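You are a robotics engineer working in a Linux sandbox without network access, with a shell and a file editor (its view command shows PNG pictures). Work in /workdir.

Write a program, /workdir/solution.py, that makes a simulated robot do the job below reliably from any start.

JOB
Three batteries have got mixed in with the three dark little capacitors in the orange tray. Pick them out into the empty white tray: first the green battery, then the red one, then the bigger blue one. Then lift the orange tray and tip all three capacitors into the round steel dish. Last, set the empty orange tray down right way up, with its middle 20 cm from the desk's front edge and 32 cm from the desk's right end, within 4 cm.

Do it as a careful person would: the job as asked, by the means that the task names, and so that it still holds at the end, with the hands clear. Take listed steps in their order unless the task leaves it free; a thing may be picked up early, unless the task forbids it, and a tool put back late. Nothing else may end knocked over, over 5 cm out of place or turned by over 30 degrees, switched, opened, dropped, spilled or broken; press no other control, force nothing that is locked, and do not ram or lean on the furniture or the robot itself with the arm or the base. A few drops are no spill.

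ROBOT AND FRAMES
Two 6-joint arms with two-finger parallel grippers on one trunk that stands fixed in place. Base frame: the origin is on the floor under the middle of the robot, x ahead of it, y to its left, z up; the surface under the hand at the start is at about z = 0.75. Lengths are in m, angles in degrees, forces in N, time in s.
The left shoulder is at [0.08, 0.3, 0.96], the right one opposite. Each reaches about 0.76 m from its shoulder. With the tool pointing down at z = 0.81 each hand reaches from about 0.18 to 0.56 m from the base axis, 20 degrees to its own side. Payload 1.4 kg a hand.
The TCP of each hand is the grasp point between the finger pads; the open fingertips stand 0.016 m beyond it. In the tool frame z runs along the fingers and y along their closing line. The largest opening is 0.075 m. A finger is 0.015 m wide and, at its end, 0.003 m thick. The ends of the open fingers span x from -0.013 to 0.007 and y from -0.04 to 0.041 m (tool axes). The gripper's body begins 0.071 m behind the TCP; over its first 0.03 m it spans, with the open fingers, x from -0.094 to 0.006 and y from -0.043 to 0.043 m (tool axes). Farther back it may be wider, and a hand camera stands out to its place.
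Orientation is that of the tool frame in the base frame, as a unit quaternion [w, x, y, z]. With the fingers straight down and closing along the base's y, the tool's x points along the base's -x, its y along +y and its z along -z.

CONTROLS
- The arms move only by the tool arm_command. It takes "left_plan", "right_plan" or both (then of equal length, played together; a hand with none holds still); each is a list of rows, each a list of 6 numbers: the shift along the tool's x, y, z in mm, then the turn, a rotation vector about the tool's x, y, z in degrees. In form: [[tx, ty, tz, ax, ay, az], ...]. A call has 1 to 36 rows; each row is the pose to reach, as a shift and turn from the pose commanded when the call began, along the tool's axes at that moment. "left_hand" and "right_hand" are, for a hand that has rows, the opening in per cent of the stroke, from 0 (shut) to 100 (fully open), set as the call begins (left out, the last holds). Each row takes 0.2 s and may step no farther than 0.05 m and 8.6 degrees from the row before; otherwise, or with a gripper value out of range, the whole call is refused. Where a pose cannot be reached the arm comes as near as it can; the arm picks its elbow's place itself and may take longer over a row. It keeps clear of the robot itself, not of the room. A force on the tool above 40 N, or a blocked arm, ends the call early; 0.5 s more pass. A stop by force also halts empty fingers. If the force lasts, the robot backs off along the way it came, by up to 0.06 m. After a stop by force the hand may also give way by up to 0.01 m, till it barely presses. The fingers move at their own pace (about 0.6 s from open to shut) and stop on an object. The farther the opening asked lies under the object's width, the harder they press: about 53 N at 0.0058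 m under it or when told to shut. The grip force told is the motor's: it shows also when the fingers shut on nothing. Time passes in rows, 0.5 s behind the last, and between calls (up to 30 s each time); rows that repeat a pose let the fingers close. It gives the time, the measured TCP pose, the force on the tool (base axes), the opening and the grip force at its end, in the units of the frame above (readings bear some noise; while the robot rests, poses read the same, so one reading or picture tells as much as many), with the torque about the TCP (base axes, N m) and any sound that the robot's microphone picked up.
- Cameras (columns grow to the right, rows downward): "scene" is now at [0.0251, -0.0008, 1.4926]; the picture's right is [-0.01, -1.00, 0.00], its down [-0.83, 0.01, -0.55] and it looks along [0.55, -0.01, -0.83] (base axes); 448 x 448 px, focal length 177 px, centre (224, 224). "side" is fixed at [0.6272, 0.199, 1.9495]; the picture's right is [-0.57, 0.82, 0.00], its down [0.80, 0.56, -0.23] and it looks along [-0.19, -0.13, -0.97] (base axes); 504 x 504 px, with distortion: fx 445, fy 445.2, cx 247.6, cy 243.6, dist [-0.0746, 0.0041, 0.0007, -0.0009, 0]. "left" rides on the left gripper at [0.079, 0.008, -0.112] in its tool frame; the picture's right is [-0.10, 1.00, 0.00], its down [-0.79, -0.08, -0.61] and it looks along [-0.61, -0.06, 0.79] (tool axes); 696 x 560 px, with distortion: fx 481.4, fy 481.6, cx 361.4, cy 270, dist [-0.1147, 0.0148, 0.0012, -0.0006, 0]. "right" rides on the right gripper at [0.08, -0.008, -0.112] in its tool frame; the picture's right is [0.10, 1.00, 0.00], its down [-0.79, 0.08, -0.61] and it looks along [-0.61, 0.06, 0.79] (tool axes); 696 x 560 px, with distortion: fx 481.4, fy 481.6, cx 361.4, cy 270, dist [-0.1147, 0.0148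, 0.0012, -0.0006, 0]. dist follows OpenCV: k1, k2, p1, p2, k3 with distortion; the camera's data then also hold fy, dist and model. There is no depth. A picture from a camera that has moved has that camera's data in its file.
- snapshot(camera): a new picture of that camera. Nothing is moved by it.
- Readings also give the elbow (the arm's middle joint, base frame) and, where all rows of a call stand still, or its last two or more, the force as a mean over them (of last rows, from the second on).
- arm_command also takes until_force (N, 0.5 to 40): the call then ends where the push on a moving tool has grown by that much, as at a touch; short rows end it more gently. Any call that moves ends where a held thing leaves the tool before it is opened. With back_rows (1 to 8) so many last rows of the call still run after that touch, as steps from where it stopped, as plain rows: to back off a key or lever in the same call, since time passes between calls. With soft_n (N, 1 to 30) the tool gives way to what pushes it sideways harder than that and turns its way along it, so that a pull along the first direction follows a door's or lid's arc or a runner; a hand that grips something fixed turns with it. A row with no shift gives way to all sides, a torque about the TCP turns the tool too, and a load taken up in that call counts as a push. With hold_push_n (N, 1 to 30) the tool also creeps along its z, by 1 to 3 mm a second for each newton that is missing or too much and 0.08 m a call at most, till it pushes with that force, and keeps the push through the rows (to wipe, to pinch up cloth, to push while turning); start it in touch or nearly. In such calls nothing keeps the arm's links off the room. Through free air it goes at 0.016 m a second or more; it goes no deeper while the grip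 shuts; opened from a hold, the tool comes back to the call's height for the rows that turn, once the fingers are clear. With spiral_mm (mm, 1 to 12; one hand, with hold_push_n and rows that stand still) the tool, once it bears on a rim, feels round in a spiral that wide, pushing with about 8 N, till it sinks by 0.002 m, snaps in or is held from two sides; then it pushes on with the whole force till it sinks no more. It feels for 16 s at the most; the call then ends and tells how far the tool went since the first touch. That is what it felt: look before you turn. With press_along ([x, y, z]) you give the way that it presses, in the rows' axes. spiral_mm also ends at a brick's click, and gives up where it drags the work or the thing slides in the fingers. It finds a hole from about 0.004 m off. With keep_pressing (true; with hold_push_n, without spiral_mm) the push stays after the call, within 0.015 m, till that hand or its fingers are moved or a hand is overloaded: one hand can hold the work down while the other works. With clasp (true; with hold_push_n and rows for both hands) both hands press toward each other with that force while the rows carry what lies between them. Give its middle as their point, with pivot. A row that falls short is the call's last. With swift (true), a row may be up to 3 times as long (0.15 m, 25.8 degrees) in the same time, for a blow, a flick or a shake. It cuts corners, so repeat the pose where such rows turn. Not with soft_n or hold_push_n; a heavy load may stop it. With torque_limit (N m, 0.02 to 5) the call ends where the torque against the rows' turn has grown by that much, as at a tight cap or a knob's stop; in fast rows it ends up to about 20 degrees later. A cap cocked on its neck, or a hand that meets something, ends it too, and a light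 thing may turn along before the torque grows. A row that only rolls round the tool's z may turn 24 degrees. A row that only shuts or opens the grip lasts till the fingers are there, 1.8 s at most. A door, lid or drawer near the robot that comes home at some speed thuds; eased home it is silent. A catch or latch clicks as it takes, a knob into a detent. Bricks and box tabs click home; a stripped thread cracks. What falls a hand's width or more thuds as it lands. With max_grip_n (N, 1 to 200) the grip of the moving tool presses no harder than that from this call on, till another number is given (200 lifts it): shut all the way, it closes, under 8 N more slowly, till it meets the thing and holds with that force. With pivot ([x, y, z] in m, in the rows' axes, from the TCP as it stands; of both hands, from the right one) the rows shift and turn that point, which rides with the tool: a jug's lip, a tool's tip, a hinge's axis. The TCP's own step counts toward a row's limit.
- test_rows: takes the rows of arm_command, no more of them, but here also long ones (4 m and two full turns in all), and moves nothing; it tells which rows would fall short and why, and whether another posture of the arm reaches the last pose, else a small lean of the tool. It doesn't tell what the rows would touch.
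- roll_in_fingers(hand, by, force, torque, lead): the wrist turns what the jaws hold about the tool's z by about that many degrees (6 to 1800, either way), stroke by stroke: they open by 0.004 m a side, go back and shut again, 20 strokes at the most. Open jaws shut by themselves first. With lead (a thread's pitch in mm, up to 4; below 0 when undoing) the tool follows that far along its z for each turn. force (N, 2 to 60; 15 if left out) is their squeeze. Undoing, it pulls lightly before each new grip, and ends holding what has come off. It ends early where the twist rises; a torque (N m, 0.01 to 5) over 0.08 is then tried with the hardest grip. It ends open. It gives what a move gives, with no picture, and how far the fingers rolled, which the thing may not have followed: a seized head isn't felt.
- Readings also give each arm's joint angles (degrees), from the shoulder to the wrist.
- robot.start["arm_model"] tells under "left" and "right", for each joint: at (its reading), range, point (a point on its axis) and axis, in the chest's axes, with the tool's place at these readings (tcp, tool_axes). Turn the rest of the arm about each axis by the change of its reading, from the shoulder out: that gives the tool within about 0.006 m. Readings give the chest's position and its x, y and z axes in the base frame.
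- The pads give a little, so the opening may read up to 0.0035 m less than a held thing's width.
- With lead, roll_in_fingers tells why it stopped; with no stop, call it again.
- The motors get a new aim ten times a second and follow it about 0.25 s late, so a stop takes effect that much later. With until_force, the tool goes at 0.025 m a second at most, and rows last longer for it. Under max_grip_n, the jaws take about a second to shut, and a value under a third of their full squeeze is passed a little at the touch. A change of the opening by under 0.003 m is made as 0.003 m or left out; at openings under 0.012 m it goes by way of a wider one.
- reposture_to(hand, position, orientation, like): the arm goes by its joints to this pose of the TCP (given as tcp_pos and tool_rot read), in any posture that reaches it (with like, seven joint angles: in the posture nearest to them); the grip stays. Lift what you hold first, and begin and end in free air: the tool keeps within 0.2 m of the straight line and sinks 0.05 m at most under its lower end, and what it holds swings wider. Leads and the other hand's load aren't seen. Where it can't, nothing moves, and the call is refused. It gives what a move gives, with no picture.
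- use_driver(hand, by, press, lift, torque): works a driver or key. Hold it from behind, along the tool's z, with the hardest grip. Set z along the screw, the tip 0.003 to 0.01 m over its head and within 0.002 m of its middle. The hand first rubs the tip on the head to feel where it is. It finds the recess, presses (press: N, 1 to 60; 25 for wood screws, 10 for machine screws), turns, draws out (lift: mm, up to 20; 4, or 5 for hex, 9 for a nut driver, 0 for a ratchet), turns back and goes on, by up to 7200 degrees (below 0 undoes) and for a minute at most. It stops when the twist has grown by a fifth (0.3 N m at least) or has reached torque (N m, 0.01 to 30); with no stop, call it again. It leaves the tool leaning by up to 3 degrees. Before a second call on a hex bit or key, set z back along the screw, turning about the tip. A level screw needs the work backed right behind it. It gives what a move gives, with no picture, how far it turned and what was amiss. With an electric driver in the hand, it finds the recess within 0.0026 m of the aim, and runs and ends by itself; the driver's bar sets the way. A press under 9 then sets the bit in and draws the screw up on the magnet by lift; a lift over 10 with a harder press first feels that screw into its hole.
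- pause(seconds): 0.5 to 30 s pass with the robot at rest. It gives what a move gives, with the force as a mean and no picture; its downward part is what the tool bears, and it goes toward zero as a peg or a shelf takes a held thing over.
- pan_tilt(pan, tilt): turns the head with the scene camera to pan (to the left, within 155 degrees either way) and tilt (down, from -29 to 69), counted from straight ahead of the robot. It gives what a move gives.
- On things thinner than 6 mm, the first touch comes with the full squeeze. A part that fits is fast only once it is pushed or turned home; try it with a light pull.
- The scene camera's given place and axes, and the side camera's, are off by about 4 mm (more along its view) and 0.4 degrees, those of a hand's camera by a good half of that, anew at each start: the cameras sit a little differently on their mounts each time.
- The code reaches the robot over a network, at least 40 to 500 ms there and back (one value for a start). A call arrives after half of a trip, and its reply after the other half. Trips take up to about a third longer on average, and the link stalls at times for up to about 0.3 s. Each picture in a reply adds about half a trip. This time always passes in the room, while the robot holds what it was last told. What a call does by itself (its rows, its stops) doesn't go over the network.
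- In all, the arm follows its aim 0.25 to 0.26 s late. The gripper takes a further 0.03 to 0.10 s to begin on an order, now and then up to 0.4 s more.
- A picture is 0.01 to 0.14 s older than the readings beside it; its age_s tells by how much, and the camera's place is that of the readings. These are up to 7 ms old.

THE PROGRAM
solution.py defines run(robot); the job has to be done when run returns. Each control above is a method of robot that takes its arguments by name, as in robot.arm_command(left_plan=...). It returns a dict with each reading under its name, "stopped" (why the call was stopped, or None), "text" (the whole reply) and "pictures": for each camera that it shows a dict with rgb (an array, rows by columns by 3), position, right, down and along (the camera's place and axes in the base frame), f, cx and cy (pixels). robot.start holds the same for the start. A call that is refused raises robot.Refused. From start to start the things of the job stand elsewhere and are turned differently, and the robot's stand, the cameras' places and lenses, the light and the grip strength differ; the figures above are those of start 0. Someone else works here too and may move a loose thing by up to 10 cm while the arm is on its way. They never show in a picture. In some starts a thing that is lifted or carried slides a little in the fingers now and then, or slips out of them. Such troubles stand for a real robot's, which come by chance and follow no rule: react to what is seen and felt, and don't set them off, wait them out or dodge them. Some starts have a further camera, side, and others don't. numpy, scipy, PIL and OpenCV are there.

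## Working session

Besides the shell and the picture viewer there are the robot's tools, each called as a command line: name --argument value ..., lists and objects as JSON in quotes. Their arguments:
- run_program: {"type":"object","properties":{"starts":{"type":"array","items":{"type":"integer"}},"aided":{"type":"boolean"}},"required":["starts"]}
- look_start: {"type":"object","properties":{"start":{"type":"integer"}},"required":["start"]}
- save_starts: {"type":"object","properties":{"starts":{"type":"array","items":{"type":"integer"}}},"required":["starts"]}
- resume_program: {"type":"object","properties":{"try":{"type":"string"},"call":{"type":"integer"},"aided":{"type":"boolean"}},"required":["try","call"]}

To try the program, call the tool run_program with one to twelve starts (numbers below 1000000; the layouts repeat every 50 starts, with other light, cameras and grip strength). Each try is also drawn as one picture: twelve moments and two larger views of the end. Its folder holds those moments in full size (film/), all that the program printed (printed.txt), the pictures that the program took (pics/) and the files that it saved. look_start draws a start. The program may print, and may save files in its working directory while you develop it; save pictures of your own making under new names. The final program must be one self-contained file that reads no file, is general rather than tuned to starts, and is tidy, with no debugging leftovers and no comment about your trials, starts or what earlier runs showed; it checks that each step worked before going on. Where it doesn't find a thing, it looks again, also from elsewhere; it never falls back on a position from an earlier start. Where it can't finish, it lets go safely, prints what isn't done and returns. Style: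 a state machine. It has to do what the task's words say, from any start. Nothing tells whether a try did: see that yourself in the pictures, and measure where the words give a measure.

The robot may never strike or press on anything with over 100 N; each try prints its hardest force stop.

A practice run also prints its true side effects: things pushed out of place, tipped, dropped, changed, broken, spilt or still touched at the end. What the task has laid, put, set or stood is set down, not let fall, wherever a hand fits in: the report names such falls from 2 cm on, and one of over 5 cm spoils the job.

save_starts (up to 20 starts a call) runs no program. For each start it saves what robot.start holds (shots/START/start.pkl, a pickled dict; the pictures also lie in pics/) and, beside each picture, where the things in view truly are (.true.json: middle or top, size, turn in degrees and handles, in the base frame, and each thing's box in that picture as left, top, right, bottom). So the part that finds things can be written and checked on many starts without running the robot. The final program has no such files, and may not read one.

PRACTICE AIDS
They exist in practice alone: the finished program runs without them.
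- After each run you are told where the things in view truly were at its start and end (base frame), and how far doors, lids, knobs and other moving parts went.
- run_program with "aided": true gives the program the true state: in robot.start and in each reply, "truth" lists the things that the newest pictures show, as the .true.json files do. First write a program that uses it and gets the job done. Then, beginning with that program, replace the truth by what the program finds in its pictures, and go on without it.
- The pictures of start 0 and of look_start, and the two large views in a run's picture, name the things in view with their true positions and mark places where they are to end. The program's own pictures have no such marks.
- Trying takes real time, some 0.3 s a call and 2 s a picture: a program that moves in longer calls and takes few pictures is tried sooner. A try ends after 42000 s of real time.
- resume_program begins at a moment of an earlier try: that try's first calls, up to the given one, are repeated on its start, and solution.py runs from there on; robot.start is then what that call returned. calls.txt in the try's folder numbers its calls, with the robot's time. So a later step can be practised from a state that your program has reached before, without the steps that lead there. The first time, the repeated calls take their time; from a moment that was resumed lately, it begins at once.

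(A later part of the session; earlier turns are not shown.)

```bash
cd /workdir && grep -B22 TROUBLE runs/012_start22/dbg.txt | head -14 | cut -c1-140; grep -A40 TROUBLE runs/012_start22/dbg.txt | grep -v "^  #" | cut -c1-140; awk '/LOCATE blue/,/PLACE blue/' runs/012_start13/dbg.txt | grep -v "^  #" | cut -c1-140;  for r in runs/012*; do echo -n "$(grep -c 'snap' $r/dbg.txt) "; done
```

```text
  #101 snap left
   sight orange tray [446.2 216.9] yaw -0.5 s1.00 d2.8 e[-2.2  1.4  2.1] TRUE [445. 220. 760.] -89.0 0
   contents 0
SURVEY
  #102 l n10 t204.4 aim[220.  460.  942.1] lag[ 6.9 -0.1  0.7] [-0.3 -0.2  0.2] w75.0 F[1.7 1.7 1.2] m21 
  #103 snap scene
room [ 551. -182.] [array([517. , 493.4]), array([499.6,  21. ]), array([446.2, 216.9])] specks []
TAKE TRAY
   grip right 0.97 (array([ -8.5, -78.5,  20.5]), array([ 5.7,  0. , -8.2]))
  #104 r n24 t212.2 aim[368.8 178.1 850.1] lag[ 1.7 -0.8  4.9] [ 0.7 -0.1 -0.2] w75.0 F[-4.9 -9.6 -0.1] m19 
  #105 snap right
   sight orange tray [451.1 210. ] yaw -0.3 s0.99 d1.0 e[ 0.5  3.7 -5.4] TRUE [445. 220. 760.] -89.0 0
   grip right 1.0 (array([ -8.5, -78.5,  20.5]), array([ 5.7,  0. , -8.2]))
  #106 r n6 t215.7 aim[442.2 131.6 800.2] lag[-3.6  2.7  5.3] [0.2 0.2 0.7] w26.4 F[-4.4 -4.9  1.5] m17 
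TROUBLE the right arm was stopped: it fell short
RECOVER
SURVEY
room [ 551. -182.] [array([517. , 493.4]), array([499.6,  21. ]), array([514.8, 203.2])] specks []
TAKE TRAY
   grip right -1.0 False
   grip left 0.65 (array([-33.5,  78.5,  20.5]), array([ 5.7,  0. , -8.2]))
   sight orange tray [510.8 212.1] yaw -1.4 s0.99 d1.8 e[-1.4  3.8 -1.4] TRUE [505. 212. 760.] -89.0 0
   grip left 0.65 (array([-33.5,  78.5,  20.5]), array([ 5.7,  0. , -8.2]))
   sight orange tray [505.2 213.2] yaw -1.8 s0.99 d1.2 e[-0.2  2.8 -3.1] TRUE [505. 212. 760.] -89.0 0
   miss [ 5.9 -1.1 -1.8]
   held 1.0 [ 0.3 -1.2  1.2] [-0.9 -0.6 -0.3]
SET DOWN
   spot True [ 540.4 -171.4] -15
   held 1.0 [ 0.4 -0.6  0.5] [-0.3 -0.3 -0. ]
   miss [ 1.3 -1.7  0.5]
CHECK TRAY
LOCATE blue battery
   sight orange tray [522.5 195.1] yaw -0.0 s0.99 d1.4 e[-2.5 -1.6  4.2] TRUE [519. 200. 760.] -90.0 0
   parts b[511.6 153.3]-2 TRUE [522. 459. 759.]0 [520. 426. 759.]0 [504. 159. 761.]0
PICK blue battery
   sight orange tray [521.2 194.1] yaw -0.1 s0.92 d0.8 e[-2.8 -1.8  2.3] TRUE [519. 200. 760.] -90.0 0
   parts b[543.  232.4]129 TRUE [522. 459. 759.]0 [520. 426. 759.]0 [542. 239. 761.]122
   sight orange tray [521.7 198.5] yaw 0.1 s1.00 d0.6 e[-2.5 -2.4  3. ] TRUE [519. 200. 760.] -90.0 0
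   parts b[545.9 235.4]122 TRUE [522. 459. 759.]0 [520. 426. 759.]0 [542. 239. 761.]122
   pinch [0.  3.2 0. ] 24.0 1.5
   miss [ 4.9 -1.2  1.1]
   in hand 0.27
PLACE blue battery
34 36 32 32 36 32 32 32 33 36 
```

```bash
cd /workdir && ls && wc -l src/*.py && cat build.sh && cat src/p1_geometry.py src/p2_vision.py
```

```text
build.sh
dev
pics
runs
shots
solution.py
src
src_v1
start0
  160 src/p1_geometry.py
  277 src/p2_vision.py
  226 src/p3_things.py
  146 src/p4_kin.py
  184 src/p5_plan.py
  143 src/p6_arm.py
  379 src/p7_job.py
 1515 total
#!/bin/bash
# ./build.sh clean | debug [extra files]
cd /workdir
mode=$1; shift
if [ "$mode" = clean ]; then cat src/p*.py | grep -v '#D$' > solution.py
else cat src/p*.py dev/debug.py "$@" > solution.py; fi
python3 -c "import ast;ast.parse(open('solution.py').read())" && wc -l solution.py
"""Sort three batteries out of the orange tray, tip its capacitors into the steel dish, put the tray away.

The head camera finds the desk and gives rough places. Close up, the known shapes of the trays and of the
dish are fitted to the hand camera's picture, which also tells how far the hand is off its readings.
The left hand moves the batteries and pours; the right hand takes the tray on to its place.
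Lengths are in metres, angles in degrees, poses are 4 x 4 matrices.
"""
import copy
import itertools
from dataclasses import dataclass

import cv2
import numpy as np
from scipy import ndimage
from scipy.optimize import least_squares
from scipy.spatial import cKDTree
from scipy.spatial.transform import Rotation

DESK_Z = 0.75
GOAL_FROM_FRONT, GOAL_FROM_RIGHT = 0.20, 0.32


class Trouble(Exception):
    """A step cannot be done."""


# ---------------------------------------------------------------- geometry

inv = np.linalg.inv
norm = np.linalg.norm


def turn(vector):
    """The rotation matrix of a rotation vector in degrees."""
    return cv2.Rodrigues(np.radians(np.asarray(vector, float)))[0]


def turn_vector(matrix):
    return Rotation.from_matrix(matrix[:3, :3]).as_rotvec(degrees=True)


def pose(position=(0, 0, 0), rotation=None):
    result = np.eye(4)
    result[:3, 3] = position
    if rotation is not None:
        result[:3, :3] = rotation
    return result


def on_desk(x, y, yaw):
    return pose((x, y, DESK_Z), turn((0, 0, yaw)))


def hand_pose(position, yaw, lean):
    """Fingers down and leaning towards yaw; at yaw 0 they close along y and the camera is behind them."""
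    return pose(position, turn((0, 0, yaw)) @ turn((0, 180 - lean, 0)))


def shifted(frame, x=0.0, y=0.0, z=0.0):
    return pose((x, y, z)) @ frame


def apply(frame, points):
    return np.asarray(points) @ frame[:3, :3].T + frame[:3, 3]


def yaw_of(frame):
    return bearing(frame[:3, 0])


def bearing(vector):
    return np.degrees(np.arctan2(vector[1], vector[0]))


def heading(yaw):
    return np.array([np.cos(np.radians(yaw)), np.sin(np.radians(yaw)), 0.0])


def wrap(angle, period=360.0):
    return (angle + period / 2) % period - period / 2


def between(start, end, step, sweep):
    """Poses along the straight way from start to end, no farther apart than step and sweep."""
    shift = end[:3, 3] - start[:3, 3]
    spin = turn_vector(start[:3, :3].T @ end[:3, :3])
    count = max(1, int(np.ceil(max(norm(shift) / step, norm(spin) / sweep))))
    return [pose(start[:3, 3] + shift * part, start[:3, :3] @ turn(spin * part))
            for part in np.arange(1, count + 1) / count]


def same_pose(one, other, shift, angle):
    miss = inv(one) @ other
    return norm(miss[:3, 3]) < shift and norm(turn_vector(miss)) < angle


def along_sides(corners):
    """Points close together along the sides of a polygon."""
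    return np.vstack([np.linspace(start, end, int(norm(end - start) / 0.003) + 1, endpoint=False)
                      for start, end in zip(corners, np.roll(corners, -1, 0))])


def rectangle(half_x, half_y):
    return along_sides(np.array([(1, 1, 0), (-1, 1, 0), (-1, -1, 0), (1, -1, 0)]) * (half_x, half_y, 0))


@dataclass(frozen=True)
class Vessel:
    """A tray or dish: a rounded rectangle with a wall. Its frame lies on the desk under its middle."""
    name: str
    half_x: float
    half_y: float
    height: float
    corner: float
    fading: tuple  # between these heights its outer wall changes from the desk's mirrored colour to its own

    def ring(self, z, inset=0.0):
        angles = np.radians(np.linspace(0, 90, 4 if self.corner < 0.02 else 9))
        points = []
        for quarter, (sx, sy) in enumerate(((1, 1), (-1, 1), (-1, -1), (1, -1))):
            for angle in angles[:-1 if self.corner == self.half_x else None] + quarter * np.pi / 2:
                points.append((sx * (self.half_x - self.corner) + (self.corner - inset) * np.cos(angle),
                               sy * (self.half_y - self.corner) + (self.corner - inset) * np.sin(angle), z))
        return np.array(points)

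    def gap(self, points):
        """How far points of its own frame lie outside its wall, seen from above; negative inside."""
        over = np.abs(np.asarray(points)[..., :2]) - (self.half_x - self.corner, self.half_y - self.corner)
        return norm(np.maximum(over, 0), axis=-1) + np.minimum(over.max(-1), 0) - self.corner


ORANGE = Vessel("orange tray", 0.055, 0.080, 0.020, 0.008, (0.001, 0.002))
WHITE = Vessel("white tray", 0.065, 0.075, 0.016, 0.008, (0.004, 0.014))
DISH = Vessel("steel dish", 0.075, 0.075, 0.042, 0.075, (0.040, 0.041))
TRAY_FLOOR, TRAY_WALL = 0.004, 0.003


@dataclass(frozen=True)
class Part:
    """A small cylinder that lies on its side, and the tray that it is to be put in."""
    name: str
    length: float
    diameter: float
    thinnest: float
    home: Vessel

    @property
    def outline(self):
        return rectangle(self.length / 2 + 0.003, self.diameter / 2)

    def fits(self, opening):
        """Whether shut fingers that stand so far apart can be holding it, and it alone."""
        return self.thinnest - 0.0037 < opening < self.diameter + 0.0004


GREEN = Part("green battery", 0.044, 0.0105, 0.0105, WHITE)
RED = Part("red battery", 0.044, 0.0105, 0.0105, WHITE)
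BLUE = Part("blue battery", 0.050, 0.0145, 0.0145, WHITE)
CAPACITOR = Part("spilt capacitor", 0.018, 0.012, 0.007, ORANGE)
BATTERIES = (GREEN, RED, BLUE)


# ---------------------------------------------------------------- pictures

FINGER_PARTS = (  # convex parts of a finger in the tool frame, y counted outward from its pad
    np.array([(0.006, 0, 0.0145), (0.006, 0.003, 0.0145), (0.007, 0.006, -0.009), (0.007, 0, -0.009),
              (-0.010, 0, 0.0145), (-0.025, 0, -0.009)]),
    np.array([(0.007, 0, -0.008), (0.007, 0.006, -0.008), (0.012, 0.024, -0.058), (0.012, 0.024, -0.072),
              (-0.025, 0, -0.008), (-0.085, 0, -0.071), (-0.020, 0.024, -0.080)]))
GRIPPER_FACE = np.array([(x, y, z) for y in np.linspace(-0.06, 0.06, 7) for x, z in ((-0.015, -0.068), (0.006, -0.1))])


class View:
    """A picture with its camera, and its colours measured against the desk's wood."""

    def __init__(self, picture, tool=None, opening=0.0, mount=(0, 0, 0)):
        self.rgb = np.asarray(picture["rgb"])
        self.focal = picture["f"]
        self.matrix = np.array([[picture["f"], 0, picture["cx"]],
                                [0, picture.get("fy", picture["f"]), picture["cy"]], [0, 0, 1]], float)
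        self.matrix[:2, 2] -= 0.5  # from pixel corners to pixel centres
        self.dist = np.array(picture.get("dist", np.zeros(5)), float)
        axes = np.array([picture["right"], picture["down"], picture["along"]], float).T
        self.camera = pose(picture["position"], Rotation.from_matrix(axes).as_matrix())
        self.tool = tool
        if tool is not None:
            self.camera[:3, 3] += tool[:3, :3] @ mount
        self.free = np.ones(self.rgb.shape[:2], bool) if tool is None else ~self.gripper_mask(opening)

        image = cv2.GaussianBlur(self.rgb.astype(np.float32), (0, 0), 0.4 if tool is None else 1.0)
        logs = np.log(image + 4)
        red, blue = logs[..., 0] - logs[..., 1], logs[..., 2] - logs[..., 1]
        self.glare = image[..., 0] > 247
        wood = (image[..., 1] > 70) & ~self.glare & self.free & (abs(red - 0.1) < 0.18) & (abs(blue + 0.31) < 0.13)
        if tool is None:
            wood &= image[..., 1] > 120
        tones = [np.median(v[wood]) for v in (red, blue, image[..., 1])] if wood.sum() > 300 else (0.11, -0.3, 160)
        self.red, self.blue, self.light = red - tones[0], blue - tones[1], image[..., 1] / tones[2]
        self.wood = self.free & (self.light > 0.17) & (abs(self.red) < 0.2) & (abs(self.blue + 0.03) < 0.2)

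    def gripper_mask(self, opening):
        parts = [(part + (0, opening / 2, 0)) * (1, side, 1) for part in FINGER_PARTS for side in (1, -1)]
        mask = np.zeros(self.rgb.shape[:2], np.uint8)
        for part in parts + [GRIPPER_FACE]:
            cv2.fillConvexPoly(mask, cv2.convexHull(self.project(apply(self.tool, part)).astype(np.int32)), 1)
        return grown(mask, 10)

    def project(self, points):
        local = apply(inv(self.camera), points)
        flat = local[..., :2] / np.maximum(local[..., 2:], 1e-3)
        square = np.minimum((flat ** 2).sum(-1, keepdims=True), 1.5)
        flat = flat * (1 + self.dist[0] * square + self.dist[1] * square ** 2)
        return np.clip(flat * self.matrix.diagonal()[:2] + self.matrix[:2, 2], -2e4, 2e4)

    def rays(self, pixels):
        flat = cv2.undistortPoints(np.asarray(pixels, float).reshape(-1, 1, 2), self.matrix, self.dist)[:, 0]
        rays = np.c_[flat, np.ones(len(flat))] @ self.camera[:3, :3].T
        return rays / norm(rays, axis=1, keepdims=True)

    def on_plane(self, pixels, frame, z):
        """Where the pixels' rays meet the height z of a frame, in that frame."""
        eye = apply(inv(frame), self.camera[:3, 3])
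        rays = self.rays(pixels) @ frame[:3, :3]
        return eye + rays * ((z - eye[2]) / np.minimum(rays[:, 2:], -1e-3))

    def sample(self, image, pixels):
        """The image's values at the pixels; 0 outside the picture."""
        pixels = np.asarray(pixels)
        return ndimage.map_coordinates(image, (pixels[..., 1], pixels[..., 0]), order=0, mode="constant")

    def region(self, points):
        """The mask of the convex hull of points in space."""
        mask = np.zeros(self.free.shape, np.uint8)
        cv2.fillConvexPoly(mask, cv2.convexHull(self.project(points).round().astype(np.int32)), 1)
        return mask > 0

    def colour_of(self, vessel):
        if vessel is ORANGE:
            return self.free & (self.red > 0.22) & (self.blue < 0.25) & (self.light > 0.04)
        grey = self.free & (self.blue < 0.5) & (abs(self.red + 0.1) < 0.17)
        if vessel is WHITE:
            return grey & (self.blue > 0.13) & (self.light > 0.17) & ~self.glare
        grey &= self.blue > 0.17
        if self.tool is None:
            grey |= (self.light < 0.5) & (self.red < 0.1)
        return grey & (self.light > 0.05)


def disc(radius):
    return cv2.getStructuringElement(cv2.MORPH_ELLIPSE, (2 * radius + 1, 2 * radius + 1))


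def grown(mask, radius):
    return cv2.dilate(mask.astype(np.uint8), disc(radius)) > 0


def opened(mask, radius):
    return cv2.morphologyEx(mask.astype(np.uint8), cv2.MORPH_OPEN, disc(radius)) > 0


def blobs(mask, least):
    """The masks of the connected parts with at least so many pixels, largest first."""
    count, labels, stats, _ = cv2.connectedComponentsWithStats(mask.astype(np.uint8), connectivity=4)
    order = sorted(range(1, count), key=lambda label: -stats[label, cv2.CC_STAT_AREA])
    return [labels == label for label in order if stats[label, cv2.CC_STAT_AREA] >= least]


def pixels_of(mask, most=2000):
    pixels = np.argwhere(mask)[:, ::-1].astype(float)
    return pixels[::1 + len(pixels) // most]


def find_mount(view, opening):
    """How clearly the open fingertips show, and how far they show the camera to be off its mount (tool axes)."""
    image = np.log(cv2.GaussianBlur(view.rgb.max(2).astype(np.float32), (0, 0), 0.8) + 10)
    tips, seen, contrasts = [], [], []
    for side in (1, -1):
        finger = apply(view.tool, (FINGER_PARTS[0] + (0, opening / 2, 0)) * (1, side, 1))
        tips.append(finger[:2].mean(0))
        pixel = view.project(tips[-1])
        left, top = (pixel - (60, 45)).astype(int)
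        window = np.s_[top:top + 120, left:left + 120]
        shape = view.region(finger)[window].astype(np.float32)
        edges = (cv2.GaussianBlur(shape, (0, 0), 2.0) - shape)[25:95, 25:95]
        match = cv2.matchTemplate(image[window], edges, cv2.TM_CCOEFF) / abs(edges).sum()
        _, contrast, _, shift = cv2.minMaxLoc(match)
        seen.append(pixel + shift - 25)
        contrasts.append(contrast)
    error = least_squares(lambda trial: (view.project(tips - trial) - seen).ravel(), np.zeros(3), x_scale=1e-3).x
    return min(contrasts) * (norm(error) < 0.012), error @ view.tool[:3, :3]


def outline_of(view, blob, background):
    """The points of a convex thing's outline that have the background behind them."""
    contour = max(cv2.findContours(blob.astype(np.uint8), cv2.RETR_EXTERNAL, cv2.CHAIN_APPROX_NONE)[0], key=len)
    points = contour[:, 0].astype(float)
    along = np.roll(points, -3, 0) - np.roll(points, 3, 0)
    outward = along[:, ::-1] * (-1, 1) / np.maximum(norm(along, axis=1, keepdims=True), 1e-6)
    reach = 2 if view.tool is None else 4
    keep = view.sample(background & ~blob, points + reach * outward) & view.sample(view.free, points + 2 * outward)
    hull = cv2.convexHull(contour)
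    keep &= np.array([cv2.pointPolygonTest(hull, tuple(point), True) < 6 for point in points])
    points = (points + 0.5 * outward)[keep]
    return points[::1 + len(points) // 250]


# ---------------------------------------------------------------- finding the trays and the dish

@dataclass
class Sighting:
    """A vessel in one view. drift takes poses on the level desk to what the arm's readings call them."""
    level: np.ndarray
    drift: np.ndarray
    errors: np.ndarray
    score: float
    doubt: float

    @property
    def frame(self):
        return self.drift @ self.level


def drift_about(point, tilt_x, tilt_y, rise):
    rotation = turn((tilt_x, tilt_y, 0))
    return pose(point - rotation @ point + (0, 0, rise), rotation)


def silhouette_points(vessel, bottom):
    return np.vstack([vessel.ring(bottom), vessel.ring(vessel.height - 0.0008)])


def off_silhouette(points, frame, eye, rays):
    """The angle by which each ray passes outside the silhouette of a convex shape."""
    eye, rays = apply(inv(frame), eye), rays @ frame[:3, :3]
    spokes = points - eye
    flat = spokes[:, :2] / np.maximum(-spokes[:, 2:], 1e-3)
    hull = spokes[cv2.convexHull(flat.astype(np.float32), returnPoints=False)[:, 0]]
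    normals = np.cross(hull, np.roll(hull, -1, 0))
    normals /= np.maximum(norm(normals, axis=1, keepdims=True), 1e-12)
    return (rays @ normals.T).max(1)


def softened(misses, softness):
    """Residuals that give little weight to outliers."""
    return np.sign(misses) * softness * np.sqrt(np.log1p((misses / softness) ** 2))


def fit_vessel(view, vessel, blob, last, expected):
    """Fits the vessel's place and the hand's tilt and height errors (expected beforehand) to a blob's outline."""
    outline = outline_of(view, blob, view.wood)
    if len(outline) < 25:
        return None
    rays, eye = view.rays(outline), view.camera[:3, 3]
    widest, narrowest = (silhouette_points(vessel, bottom) for bottom in vessel.fading)
    by_hand = view.tool is not None
    pivot = view.tool[:3, 3] if by_hand else eye
    spread = np.array((1.5, 1.5, 0.004) if by_hand else (0.01, 0.01, 1e-4))
    flat = view.on_plane(pixels_of(blob), drift_about(pivot, *expected), DESK_Z + vessel.height / 2)[:, :2]
    (x, y), _, yaw = cv2.minAreaRect(flat.astype(np.float32))
    noise = 1.5 if by_hand else 0.9
    weight = min(1.0, np.sqrt(40 / len(rays)))

    def misses(values):
        frame = drift_about(pivot, *values[3:]) @ on_desk(*values[:3])
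        outside, inside = (off_silhouette(points, frame, eye, rays) for points in (widest, narrowest))
        return (np.maximum(outside, 0) + np.minimum(inside, 0) + 0.05 * (outside + inside)) * view.focal / noise

    def residuals(values, softness):
        return np.r_[weight * softened(misses(values), softness), (values[3:] - expected) / spread,
                     (values[:3] - (x, y, yaw)) / (0.2, 0.2, 1000)]

    def solve(values, softness):
        return least_squares(residuals, values, args=(softness,), x_scale=(0.01, 0.01, 3, 2, 2, 0.005),
                             method="lm", max_nfev=150, xtol=1e-4, ftol=1e-4)

    def cost(result):
        turned = last is not None and vessel is not DISH and abs(wrap(result.x[2] - yaw_of(last), 180)) > 45
        return result.cost + 4 * turned

    guesses = [(x, y, yaw + extra) for extra in ((0,) if vessel is DISH else (0, 90))]
    guesses += [] if last is None else [(*last[:2, 3], yaw_of(last))]
    best = min((solve(solve(np.r_[guess, expected], 8.0).x, 1.0) for guess in guesses), key=cost)
    level, drift = on_desk(*best.x[:3]), drift_about(pivot, *best.x[3:])
    shape = view.region(apply(drift @ level, narrowest)) & view.free
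    filled = ndimage.binary_fill_holes(blob)
    score = min((abs(misses(best.x)) < 2.5).mean(), (shape & filled).sum() / max(shape.sum(), 1))
    if (abs(best.x[3:] - expected) > (7, 7, 0.02)).any():
        score = 0.0
    variance = inv(best.jac.T @ best.jac + 1e-9 * np.eye(6)).diagonal()
    return Sighting(level, drift, best.x[3:], score, np.sqrt(variance[0] + variance[1]))


def find_vessel(view, vessel, last=None, expected=(0.0, 0.0, 0.0)):
    """The best sighting of the vessel on the desk, if there is one; last is where it was seen before."""
    expected = np.asarray(expected, float)
    mask = opened(view.colour_of(vessel), 1)
    area = 4 * vessel.half_x * vessel.half_y
    found = []
    for blob in blobs(mask, 150 if view.tool is None else 2500):
        flat = view.on_plane(pixels_of(blob), np.eye(4), DESK_Z + vessel.height)[:, :2]
        if not 0.25 * area < cv2.contourArea(cv2.convexHull(flat.astype(np.float32))) < 3 * area:
            continue
        if last is not None and norm(flat.mean(0) - last[:2, 3]) > 0.16:
            continue
        dim, bright = np.percentile(view.light[blob], (15, 85))
        if view.tool is None and vessel is not ORANGE and (bright > 1.8 * dim) != (vessel is DISH):
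            continue
        sighting = fit_vessel(view, vessel, blob, last, expected)
        if sighting and sighting.score > 0.6 and sighting.doubt < 0.012:
            found.append(sighting)
    return max(found, key=lambda sighting: sighting.score, default=None)


def find_held_tray(view, hold):
    """The tool's pose in the frame of the orange tray that it pinches, or None; hold is what it was before."""
    masks = blobs(opened(view.colour_of(ORANGE), 1), 15000)
    outline = outline_of(view, masks[0], view.free) if masks else []
    if len(outline) < 25:
        return None
    to_tool = inv(view.tool)
    rays, eye = view.rays(outline) @ to_tool[:3, :3].T, apply(to_tool, view.camera[:3, 3])
    points = silhouette_points(ORANGE, ORANGE.fading[0])
    spread = np.array((0.01, 0.003, 0.006, 2.0, 12.0, 2.0))  # it can slide and turn between the pads

    def tray(values):
        return pose(values[:3] * spread[:3], turn(values[3:] * spread[3:])) @ inv(hold)

    def misses(values):
        frame = tray(values)
        return off_silhouette(points, frame, eye, rays) * view.focal / 1.5

    values = np.zeros(6)
    for softness in (30.0, 6.0, 1.0):
        values = least_squares(lambda trial: np.r_[0.4 * softened(misses(trial), softness), trial], values,
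                               method="lm", max_nfev=200, diff_step=1e-4).x
    dbg("   held", (abs(misses(values)) < 3).mean().round(2), values[:3] * spread[:3] * 1e3, values[3:] * spread[3:])  #D
    return inv(tray(values)) if (abs(misses(values)) < 3).mean() > 0.55 else None
```

```bash
cd /workdir && cat src/p3_things.py src/p4_kin.py
```

```text
# ---------------------------------------------------------------- finding the small things and the desk

PATCH = np.stack(np.meshgrid(np.arange(-45, 46), np.arange(-45, 46), 0, indexing="ij"), -1)[:, :, 0] / 1000


def part_colour(view, part):
    if part is GREEN:
        mask = (view.red < -0.3) & (view.blue < 0.25)
    elif part is RED:
        mask = (view.red > 0.45) & (view.red + view.blue > 0.68) & (abs(view.blue - 0.1) < 0.3)
    elif part is BLUE:
        mask = (view.blue > 0.55) & (view.red < 0.1)
    else:
        return opened((view.light < 0.25) | (view.blue > 0.25), 1)
    return opened(mask & (view.light > 0.05), 1)


def bare_floor(view, vessel):
    """Where the picture has the colour of a vessel's floor, or of the desk."""
    if vessel is ORANGE:
        return view.red - view.blue > 0.1
    return view.wood if vessel is None else view.colour_of(vessel)


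def match_cylinder(evidence, part):
    """The level pose in a patch, with x along the part, at which the part covers the most evidence."""
    def match(yaw):
        along, across, _ = np.moveaxis(PATCH[15:-15, 15:-15] @ turn((0, 0, yaw)), -1, 0)
        shape = np.maximum(1 - (across / (0.65 * part.diameter)) ** 2, 0)
        shape *= np.clip((part.length / 2 - abs(along)) * 1000, 0, 1)
        scores = cv2.filter2D(evidence, -1, shape / shape.sum(), borderType=cv2.BORDER_CONSTANT)
        return scores.max(), yaw, scores.argmax()

    rough = max(match(yaw) for yaw in range(0, 180, 10))[1]
    _, yaw, cell = max(match(yaw) for yaw in range(rough - 6, rough + 7))
    return pose(PATCH.reshape(-1, 3)[cell], turn((0, 0, yaw)))


def find_part(view, part, drift, room):
    """The level frame under the lying part, with x along it, or None."""
    own = part_colour(view, part) & view.free
    own = cv2.morphologyEx(own.astype(np.uint8), cv2.MORPH_CLOSE, disc(5)) > 0
    others = np.any([part_colour(view, other) for other in BATTERIES], axis=0)
    found = []
    for blob in blobs(grown(own, 4), 250)[:10]:
        place = view.on_plane(pixels_of(blob), drift, DESK_Z + 0.008).mean(0)
        holder, floor = room.holder_of(place), room.floor_at(place)
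        in_tray = holder in (ORANGE, WHITE) and part is not CAPACITOR
        if not in_tray and not room.is_bare(place, 0.002):
            continue
        place[2] = floor + 0.7 * part.diameter
        pixels = view.project(apply(drift, PATCH + place))
        coloured = view.sample(own & blob, pixels)
        bare = view.sample(bare_floor(view, holder) | others, pixels)
        frame = match_cylinder(np.where(coloured, 1.0, (0.4 - bare) * view.sample(view.free, pixels)), part)
        along, across, _ = np.moveaxis(abs(apply(inv(frame), PATCH)), -1, 0)
        inside = (along < part.length / 2) & (across < part.diameter / 2)
        around = (along > part.length / 2 + 0.008) | (across > part.diameter / 2 + 0.005)
        score = (coloured[inside].sum() - 2 * coloured[around].sum()) / inside.sum()
        if score > 0.3:
            found.append((in_tray + score, shifted(frame, *place[:2], floor)))
    return max(found, key=lambda entry: entry[0])[1] if found else None


def shows_in_hand(view, part, hold):
    """Whether the part's colour shows where the fingers should be holding it."""
    body = np.vstack([part.outline + (0, 0, z) for z in (0, part.diameter)])
    place = view.region(apply(view.tool @ inv(hold), body))
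    dbg("   in hand", part_colour(view, part)[place].mean().round(2))  #D
    return part_colour(view, part)[place].mean() > 0.04


def tray_contents(view, sighting):
    """Level points on whatever lies in the orange tray."""
    opening = view.region(apply(sighting.frame, ORANGE.ring(ORANGE.height, 0.002)))
    things = opened(opening & view.free & (~bare_floor(view, ORANGE) | part_colour(view, RED)), 1)
    if not things.any():
        return np.empty((0, 3))
    return view.on_plane(pixels_of(things), sighting.drift, DESK_Z + TRAY_FLOOR + 0.007)


MAP_X, MAP_Y, MAP_CELL = 0.1, -0.9, 0.004
MAP_POINTS = np.stack(np.meshgrid(MAP_X + MAP_CELL * np.arange(280), MAP_Y + MAP_CELL * np.arange(450), DESK_Z,
                                  indexing="ij"), -1)[:, :, 0]


def from_above(view, image):
    """An image of the view, spread out over the map of the desk's plane."""
    pixels = view.project(MAP_POINTS).astype(np.float32)
    return cv2.remap(image.astype(np.float32), pixels[..., 0], pixels[..., 1], cv2.INTER_LINEAR)


def straightest_line(along, across, slopes):
    """The slope and offset of the line that most of the points lie on, and how many do."""
    def support(slope):
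        offsets = across - slope * along
        close = abs(offsets[:, None] - offsets) < 0.005
        best = close[close.sum(1).argmax()]
        return best.sum(), -offsets[best].std(), slope, offsets[best].mean()
    count, _, slope, offset = max(support(slope) for slope in slopes)
    return slope, offset, count


def find_desk(view):
    """The frame at the desk's front right corner: x goes inward, y along the front edge. Or None."""
    bright = (from_above(view, view.light) > 0.6) & (from_above(view, view.wood | view.glare) > 0.5)
    tops = blobs(opened(bright, 1), 10000)
    if not tops:
        return None
    top = tops[0]
    columns = np.flatnonzero(top.sum(0) > 20)[15:200]
    front = MAP_X + MAP_CELL * (top[:, columns].argmax(0) - 0.5)
    slope, offset, on_front = straightest_line(MAP_Y + MAP_CELL * columns, front, np.arange(-0.4, 0.4, 0.005))
    frame = on_desk(offset, 0, -np.degrees(np.arctan(slope)))
    rows = np.flatnonzero(top.sum(1) > 20)[5:130]
    ends = apply(inv(frame), MAP_POINTS[rows, top[rows].argmax(1)])
    ends = ends[ends[:, 1] < np.percentile(ends[:, 1], 10) + 0.015]
    if on_front < 50 or len(ends) < 30:
        return None
    return frame @ pose((0, np.median(ends[:, 1]) - MAP_CELL / 2, 0))


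class Room:
    """What is known of the desk and of what stands on it."""
    WORK_DEPTH = 0.31
    CLUTTER_HEIGHT = 0.03
    TRUNK_FRONT = 0.08

    def __init__(self, view, desk):
        self.desk = desk
        self.places = {}     # the best known frame of each vessel that stands on the desk
        self.from_head = {}  # its frame as the head camera last saw it
        self.update(view)
        behind = apply(inv(desk), MAP_POINTS)[..., 0] > 0.24
        taken = behind & (from_above(view, view.wood & (view.light > 0.45) | view.glare) < 0.5)
        taken &= from_above(view, grown(self.covered(view), 3)) < 0.5
        dark = opened(taken & (from_above(view, view.light) < 0.38), 12)
        dark &= apply(inv(desk), MAP_POINTS)[..., 1] > 0.1
        self.to_clutter = ndimage.distance_transform_edt(~opened(taken, 1)) * MAP_CELL
        self.to_tall = ndimage.distance_transform_edt(~dark) * MAP_CELL if dark.any() else np.ones(dark.shape)

    def update(self, view, vessels=(ORANGE, WHITE, DISH)):
        """Notes where the head camera sees the vessels. Tells whether it sees them all."""
        seen = 0
        for vessel in vessels:
            sighting = find_vessel(view, vessel)
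            if sighting and self.depth(sighting.level[:3, 3]) < self.WORK_DEPTH + 0.05 * (vessel in self.from_head):
                seen += 1
                self.from_head[vessel] = sighting.level
                if vessel not in self.places or norm((sighting.level - self.places[vessel])[:2, 3]) > 0.025:
                    self.places[vessel] = sighting.level
        return seen == len(vessels)

    def covered(self, view):
        """The part of a head camera's picture that the vessels cover."""
        mask = np.zeros_like(view.free)
        for vessel, frame in self.from_head.items():
            mask |= view.region(apply(frame, np.vstack([vessel.ring(0), vessel.ring(vessel.height)])))
        return mask

    def dish_has_moved(self, view):
        """Whether the head camera sees the desk where the dish was."""
        inside = view.region(apply(self.from_head[DISH], DISH.ring(DISH.height, 0.008)))
        desk = view.wood & (view.light > 0.5) & (view.blue < 0.1) & (view.red < 0.1)
        dbg("   dish wood", opened(desk, 1)[inside].mean().round(3))  #D
        return opened(desk, 1)[inside].mean() > 0.05

    def specks(self, view):
        """The places of small dark things that the head camera sees on the open desk, the largest first."""
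        around = cv2.morphologyEx(view.light, cv2.MORPH_CLOSE, disc(3))
        mask = (around > 0.6) & (view.light < 0.8 * around) & ~grown(self.covered(view), 2)
        places = [view.on_plane(pixels_of(blob), np.eye(4), DESK_Z).mean(0) for blob in blobs(mask, 1)]
        return [place for place in places
                if self.is_bare(place, 0.012) and 0.01 < self.depth(place) < self.WORK_DEPTH and abs(place[1]) < 0.55]

    @property
    def goal(self):
        return self.desk @ pose((GOAL_FROM_FRONT, GOAL_FROM_RIGHT, 0))

    def without(self, vessel):
        room = copy.copy(self)
        room.places = {other: frame for other, frame in self.places.items() if other is not vessel}
        return room

    def depth(self, place):
        """How far a place is from the desk's front edge; infinite if it is off the desk's working part."""
        depth, along, _ = apply(inv(self.desk), place)
        return depth if depth > 0 and 0.1 < along < 1.25 else np.inf

    def holder_of(self, place):
        """The vessel that a place lies in, or None."""
        for vessel, frame in self.places.items():
            if vessel.gap(apply(inv(frame), (place[0], place[1], DESK_Z))) < 0:
                return vessel
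        return None

    def is_bare(self, place, margin):
        """Whether a place is on the open desk, clear of what is known to stand there."""
        return self.depth(place) < 0.45 and self.clearance(np.array([(*place[:2], DESK_Z)]), desk=False)[0] > margin

    def walls(self):
        """Points along the vessels' walls; the dish's high wall needs a wider berth."""
        return np.vstack([apply(frame, along_sides(vessel.ring(0, inset))) for vessel, frame in self.places.items()
                          for inset in ((-0.008,) if vessel is DISH else (0, TRAY_WALL))])

    def floor_at(self, place):
        return DESK_Z + (TRAY_FLOOR if self.holder_of(place) else 0.0)

    def clearance(self, points, ignore=(), desk=True):
        """The distance of points from the desk and the things on it."""
        height = points[..., 2] - DESK_Z
        cells = np.moveaxis((points[..., :2] - (MAP_X, MAP_Y)) / MAP_CELL, -1, 0)

        def beside_and_over(beside, over):
            return np.hypot(np.maximum(beside, 0), np.maximum(over, 0)) + np.minimum(np.maximum(beside, over), 0)

        gaps = [points[..., 0] - self.TRUNK_FRONT, ndimage.map_coordinates(self.to_tall, cells, order=0, mode="nearest"),
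                beside_and_over(ndimage.map_coordinates(self.to_clutter, cells, order=0, mode="nearest"),
                                height - self.CLUTTER_HEIGHT)]
        if desk:
            gaps.append(beside_and_over(-apply(inv(self.desk), points)[..., 0], height))
        gaps += [beside_and_over(vessel.gap(apply(inv(frame), points)), height - vessel.height)
                 for vessel, frame in self.places.items() if vessel not in ignore]
        return np.min(gaps, axis=0)


# ---------------------------------------------------------------- the arms

HAND_BALLS = np.array(  # x, y, z and radius in the tool frame: camera, gripper body and wrist
    [(0.082, 0, -0.115, 0.022), (0.04, 0, -0.125, 0.012)]
    + [(x, y, -0.081, 0.010) for x in (-0.086, -0.044, -0.002) for y in (-0.04, 0, 0.04)]
    + [(-0.044, 0, -0.12, 0.045), (-0.044, 0, -0.17, 0.04), (-0.1, 0, -0.167, 0.035), (-0.044, 0, -0.24, 0.045)])
TIP_BALLS = np.array([(0, y, z, r) for y in (-0.018, 0.018) for z, r in ((0.008, 0.008), (-0.03, 0.02))])


class Linkage:
    """An arm's kinematics. Its joints: swing, shoulder, elbow, wrist pitch, wrist yaw, roll."""

    def __init__(self, start, side):
        model = start["arm_model"][side]
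        points = np.array(model["point"]) @ np.array(start["chest axes"]) + start["chest position"]
        tcp = np.array(model["tcp"]) @ np.array(start["chest axes"]) + start["chest position"]
        tool = np.array(model["tool_axes"]) @ np.array(start["chest axes"])
        self.foot = np.array((*points[0, :2], points[1, 2]))
        self.shoulder_offset = norm(points[1] - self.foot)
        self.upper, self.fore = norm(points[3] - points[1]), norm(points[4] - points[3])
        cross = points[6] + tool[2] * ((points[5] - points[6]) @ tool[2])
        self.wrist = norm(cross - points[4])
        self.cross = tool @ (cross - tcp)
        bend = np.arccos((points[3] - points[1]) @ (points[4] - points[3]) / self.upper / self.fore)
        self.elbow_zero = model["at"][3] - np.degrees(bend)
        ranges = np.array(model["range"], float)
        self.limits = np.array([(-100, 100), ranges[1], (self.elbow_zero + 15, ranges[3, 1]), ranges[4],
                                ranges[5] - ranges[5].mean(), ranges[6]])

    def joints(self, tools):
        """The joint angles for tool poses; out of reach, the elbow's falls under its limit."""
        x, z = tools[..., :3, 0], tools[..., :3, 2]
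        cross = tools[..., :3, 3] + tools[..., :3, :3] @ self.cross - self.foot
        swing = np.arctan2(cross[..., 1], cross[..., 0])
        sideways = np.stack([-np.sin(swing), np.cos(swing), 0 * swing], -1)
        outward = z[..., 0] * np.cos(swing) + z[..., 1] * np.sin(swing)
        pitch = np.arctan2(-outward, -z[..., 2]) + np.pi
        link = np.stack([np.sin(pitch) * np.cos(swing), np.sin(pitch) * np.sin(swing), np.cos(pitch)], -1)
        unrolled = np.cross(sideways, link)
        roll = np.arctan2((x * np.cross(z, unrolled)).sum(-1), (x * unrolled).sum(-1))
        out = norm(cross[..., :2], axis=-1) - self.shoulder_offset - self.wrist * np.sin(pitch)
        up = cross[..., 2] - self.wrist * np.cos(pitch)
        cosine = (out ** 2 + up ** 2 - self.upper ** 2 - self.fore ** 2) / (2 * self.upper * self.fore)
        bend = np.arccos(np.clip(cosine, -1, 1)) - np.maximum(cosine - 1, 0)
        shoulder = np.arctan2(out, up) - np.arctan2(self.fore * np.sin(bend), self.upper + self.fore * np.cos(bend))
        yaw = np.arcsin(np.clip((z * sideways).sum(-1), -1, 1))
        angles = np.degrees(np.stack([swing, shoulder, bend, pitch - shoulder - bend, yaw, roll], -1))
        return angles + (0, 0, self.elbow_zero, -self.elbow_zero, 0, 0)

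    def tool(self, joints):
        swing, shoulder, elbow, pitch, yaw, roll = joints
        frame = pose(self.foot, turn((0, 0, swing))) @ pose((self.shoulder_offset, 0, 0))
        for angle, length in ((shoulder, self.upper), (elbow - self.elbow_zero, self.fore),
                              (pitch + self.elbow_zero, self.wrist)):
            frame = frame @ pose(rotation=turn((0, angle, 0))) @ pose((0, 0, length))
        return frame @ pose(rotation=turn((-yaw, 0, 0)) @ turn((0, 0, roll))) @ pose(-self.cross)

    def margin(self, tools):
        """How many degrees the tightest joint has left."""
        joints = self.joints(tools)
        return np.minimum(joints - self.limits[:, 0], self.limits[:, 1] - joints).min(-1)

    def raised(self, tool, height):
        """A higher pose, drawn toward the shoulder where the arm cannot go straight up."""
        inward = -heading(bearing(tool[:3, 3] - self.foot))
        ends = np.array([shifted(tool, *inward[:2] * height * part, height) for part in (0, 0.25, 0.5, 1)])
        return ends[np.minimum(self.margin(ends), 3).argmax()]


def balls_at(tools, balls):
    return np.swapaxes(tools[..., :3, :3] @ balls[:, :3].T + tools[..., :3, 3:], -1, -2)


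def room_for(room, tools, balls=HAND_BALLS, **options):
    """The clearance of the balls at each tool pose."""
    return (room.clearance(balls_at(tools, balls), **options) - balls[:, 3]).min(-1)


def ease(linkage, room, tools):
    """How comfortable tool poses are: 1 is ample for both joints and clearance, under 0 is impossible."""
    return np.minimum(linkage.margin(tools) / 12, room_for(room, tools) / 0.02)


def grip_pose(point, yaw, lean):
    """The hand with its fingertips standing on a point."""
    tool = hand_pose((0, 0, 0), yaw, lean)
    lowest = apply(tool, ((0.006, 0, 0.016), (-0.010, 0, 0.016)))[:, 2].min()
    middle = apply(tool, (-0.002, 0, 0.012))
    return shifted(tool, point[0] - middle[0], point[1] - middle[1], point[2] - lowest)


DETOURS = np.array(list(itertools.product(np.arange(0, 0.19, 0.015), np.arange(0, 0.13, 0.02))))  # up, inward


def cheapest_chain(first, links):
    """The cost and the columns of the cheapest way through rows; a link gives the costs [to, from] of a row."""
    total, steps = first, []
    for link in links:
        options = total + link
        steps.append(options.argmin(1))
        total = options.min(1)
    columns = [total.argmin()]
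    for step in reversed(steps):
        columns.insert(0, step[columns[0]])
    return total.min(), columns


def plan_route(linkage, room, start, end, balls, wanted):
    """A way between tool poses that bulges up and toward the shoulder to keep the wanted clearance, or None."""
    straight = [start] + between(start, end, 0.015, 5)
    by_joints = [linkage.tool(angles) for angles in np.linspace(*linkage.joints(np.array([start, end])), len(straight))]
    jump = 1e9 * (abs(DETOURS[:, None] - DETOURS).max(-1) > 0.021)
    ends_only = 1e9 * DETOURS.any(1)
    best = (1e3, None)
    for line in (straight, by_joints):
        line = np.array([start] * 10 + line[1:-1] + [end] * 10)
        inward = linkage.foot[:2] - line[:, :2, 3]
        tools = np.repeat(line[:, None], len(DETOURS), 1)
        tools[..., :2, 3] += (inward / norm(inward, axis=1, keepdims=True))[:, None] * DETOURS[:, 1:]
        tools[..., 2, 3] += DETOURS[:, 0]
        clear, margin = room_for(room, tools, balls), linkage.margin(tools)
        barred = (clear < min(0.006, clear[[0, -1], 0].min() - 0.003)) | (margin < min(2, margin[[0, -1], 0].min() - 1))
        toll = 1 + 60 * np.maximum(1 - clear / wanted, 0) ** 2 + 15 * np.maximum(1 - margin / 12, 0) ** 2 + 1e6 * barred
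        links = []
        for row in range(1, len(line)):
            swing = norm(turn_vector(line[row - 1, :3, :3].T @ line[row, :3, :3])) * 0.002
            length = np.hypot(norm(tools[row, :, None, :3, 3] - tools[row - 1, :, :3, 3], axis=-1), swing)
            links.append(length * (toll[row][:, None] + toll[row - 1]) / 2 + jump)
        links[-1] += ends_only[:, None]
        cost, columns = cheapest_chain(ends_only, links)
        if cost < 0.8 * best[0]:
            best = (cost, tools[np.arange(len(line)), columns])
    return best[1]


def paced(poses, step, sweep):
    """Poses along a chain of poses, evenly spaced by step or sweep at the most, without its first."""
    fine = [poses[0]]
    for tool in poses[1:]:
        fine += between(fine[-1], tool, step / 5, sweep / 5)
    gone = np.cumsum([max(norm((after - before)[:3, 3]) / step, norm(turn_vector(inv(before) @ after)) / sweep)
                      for before, after in zip(fine, fine[1:])])
    marks = np.linspace(0, gone[-1], int(np.ceil(gone[-1])) + 1)[1:-1]
    return [fine[1 + abs(gone - mark).argmin()] for mark in marks] + [poses[-1]]
```

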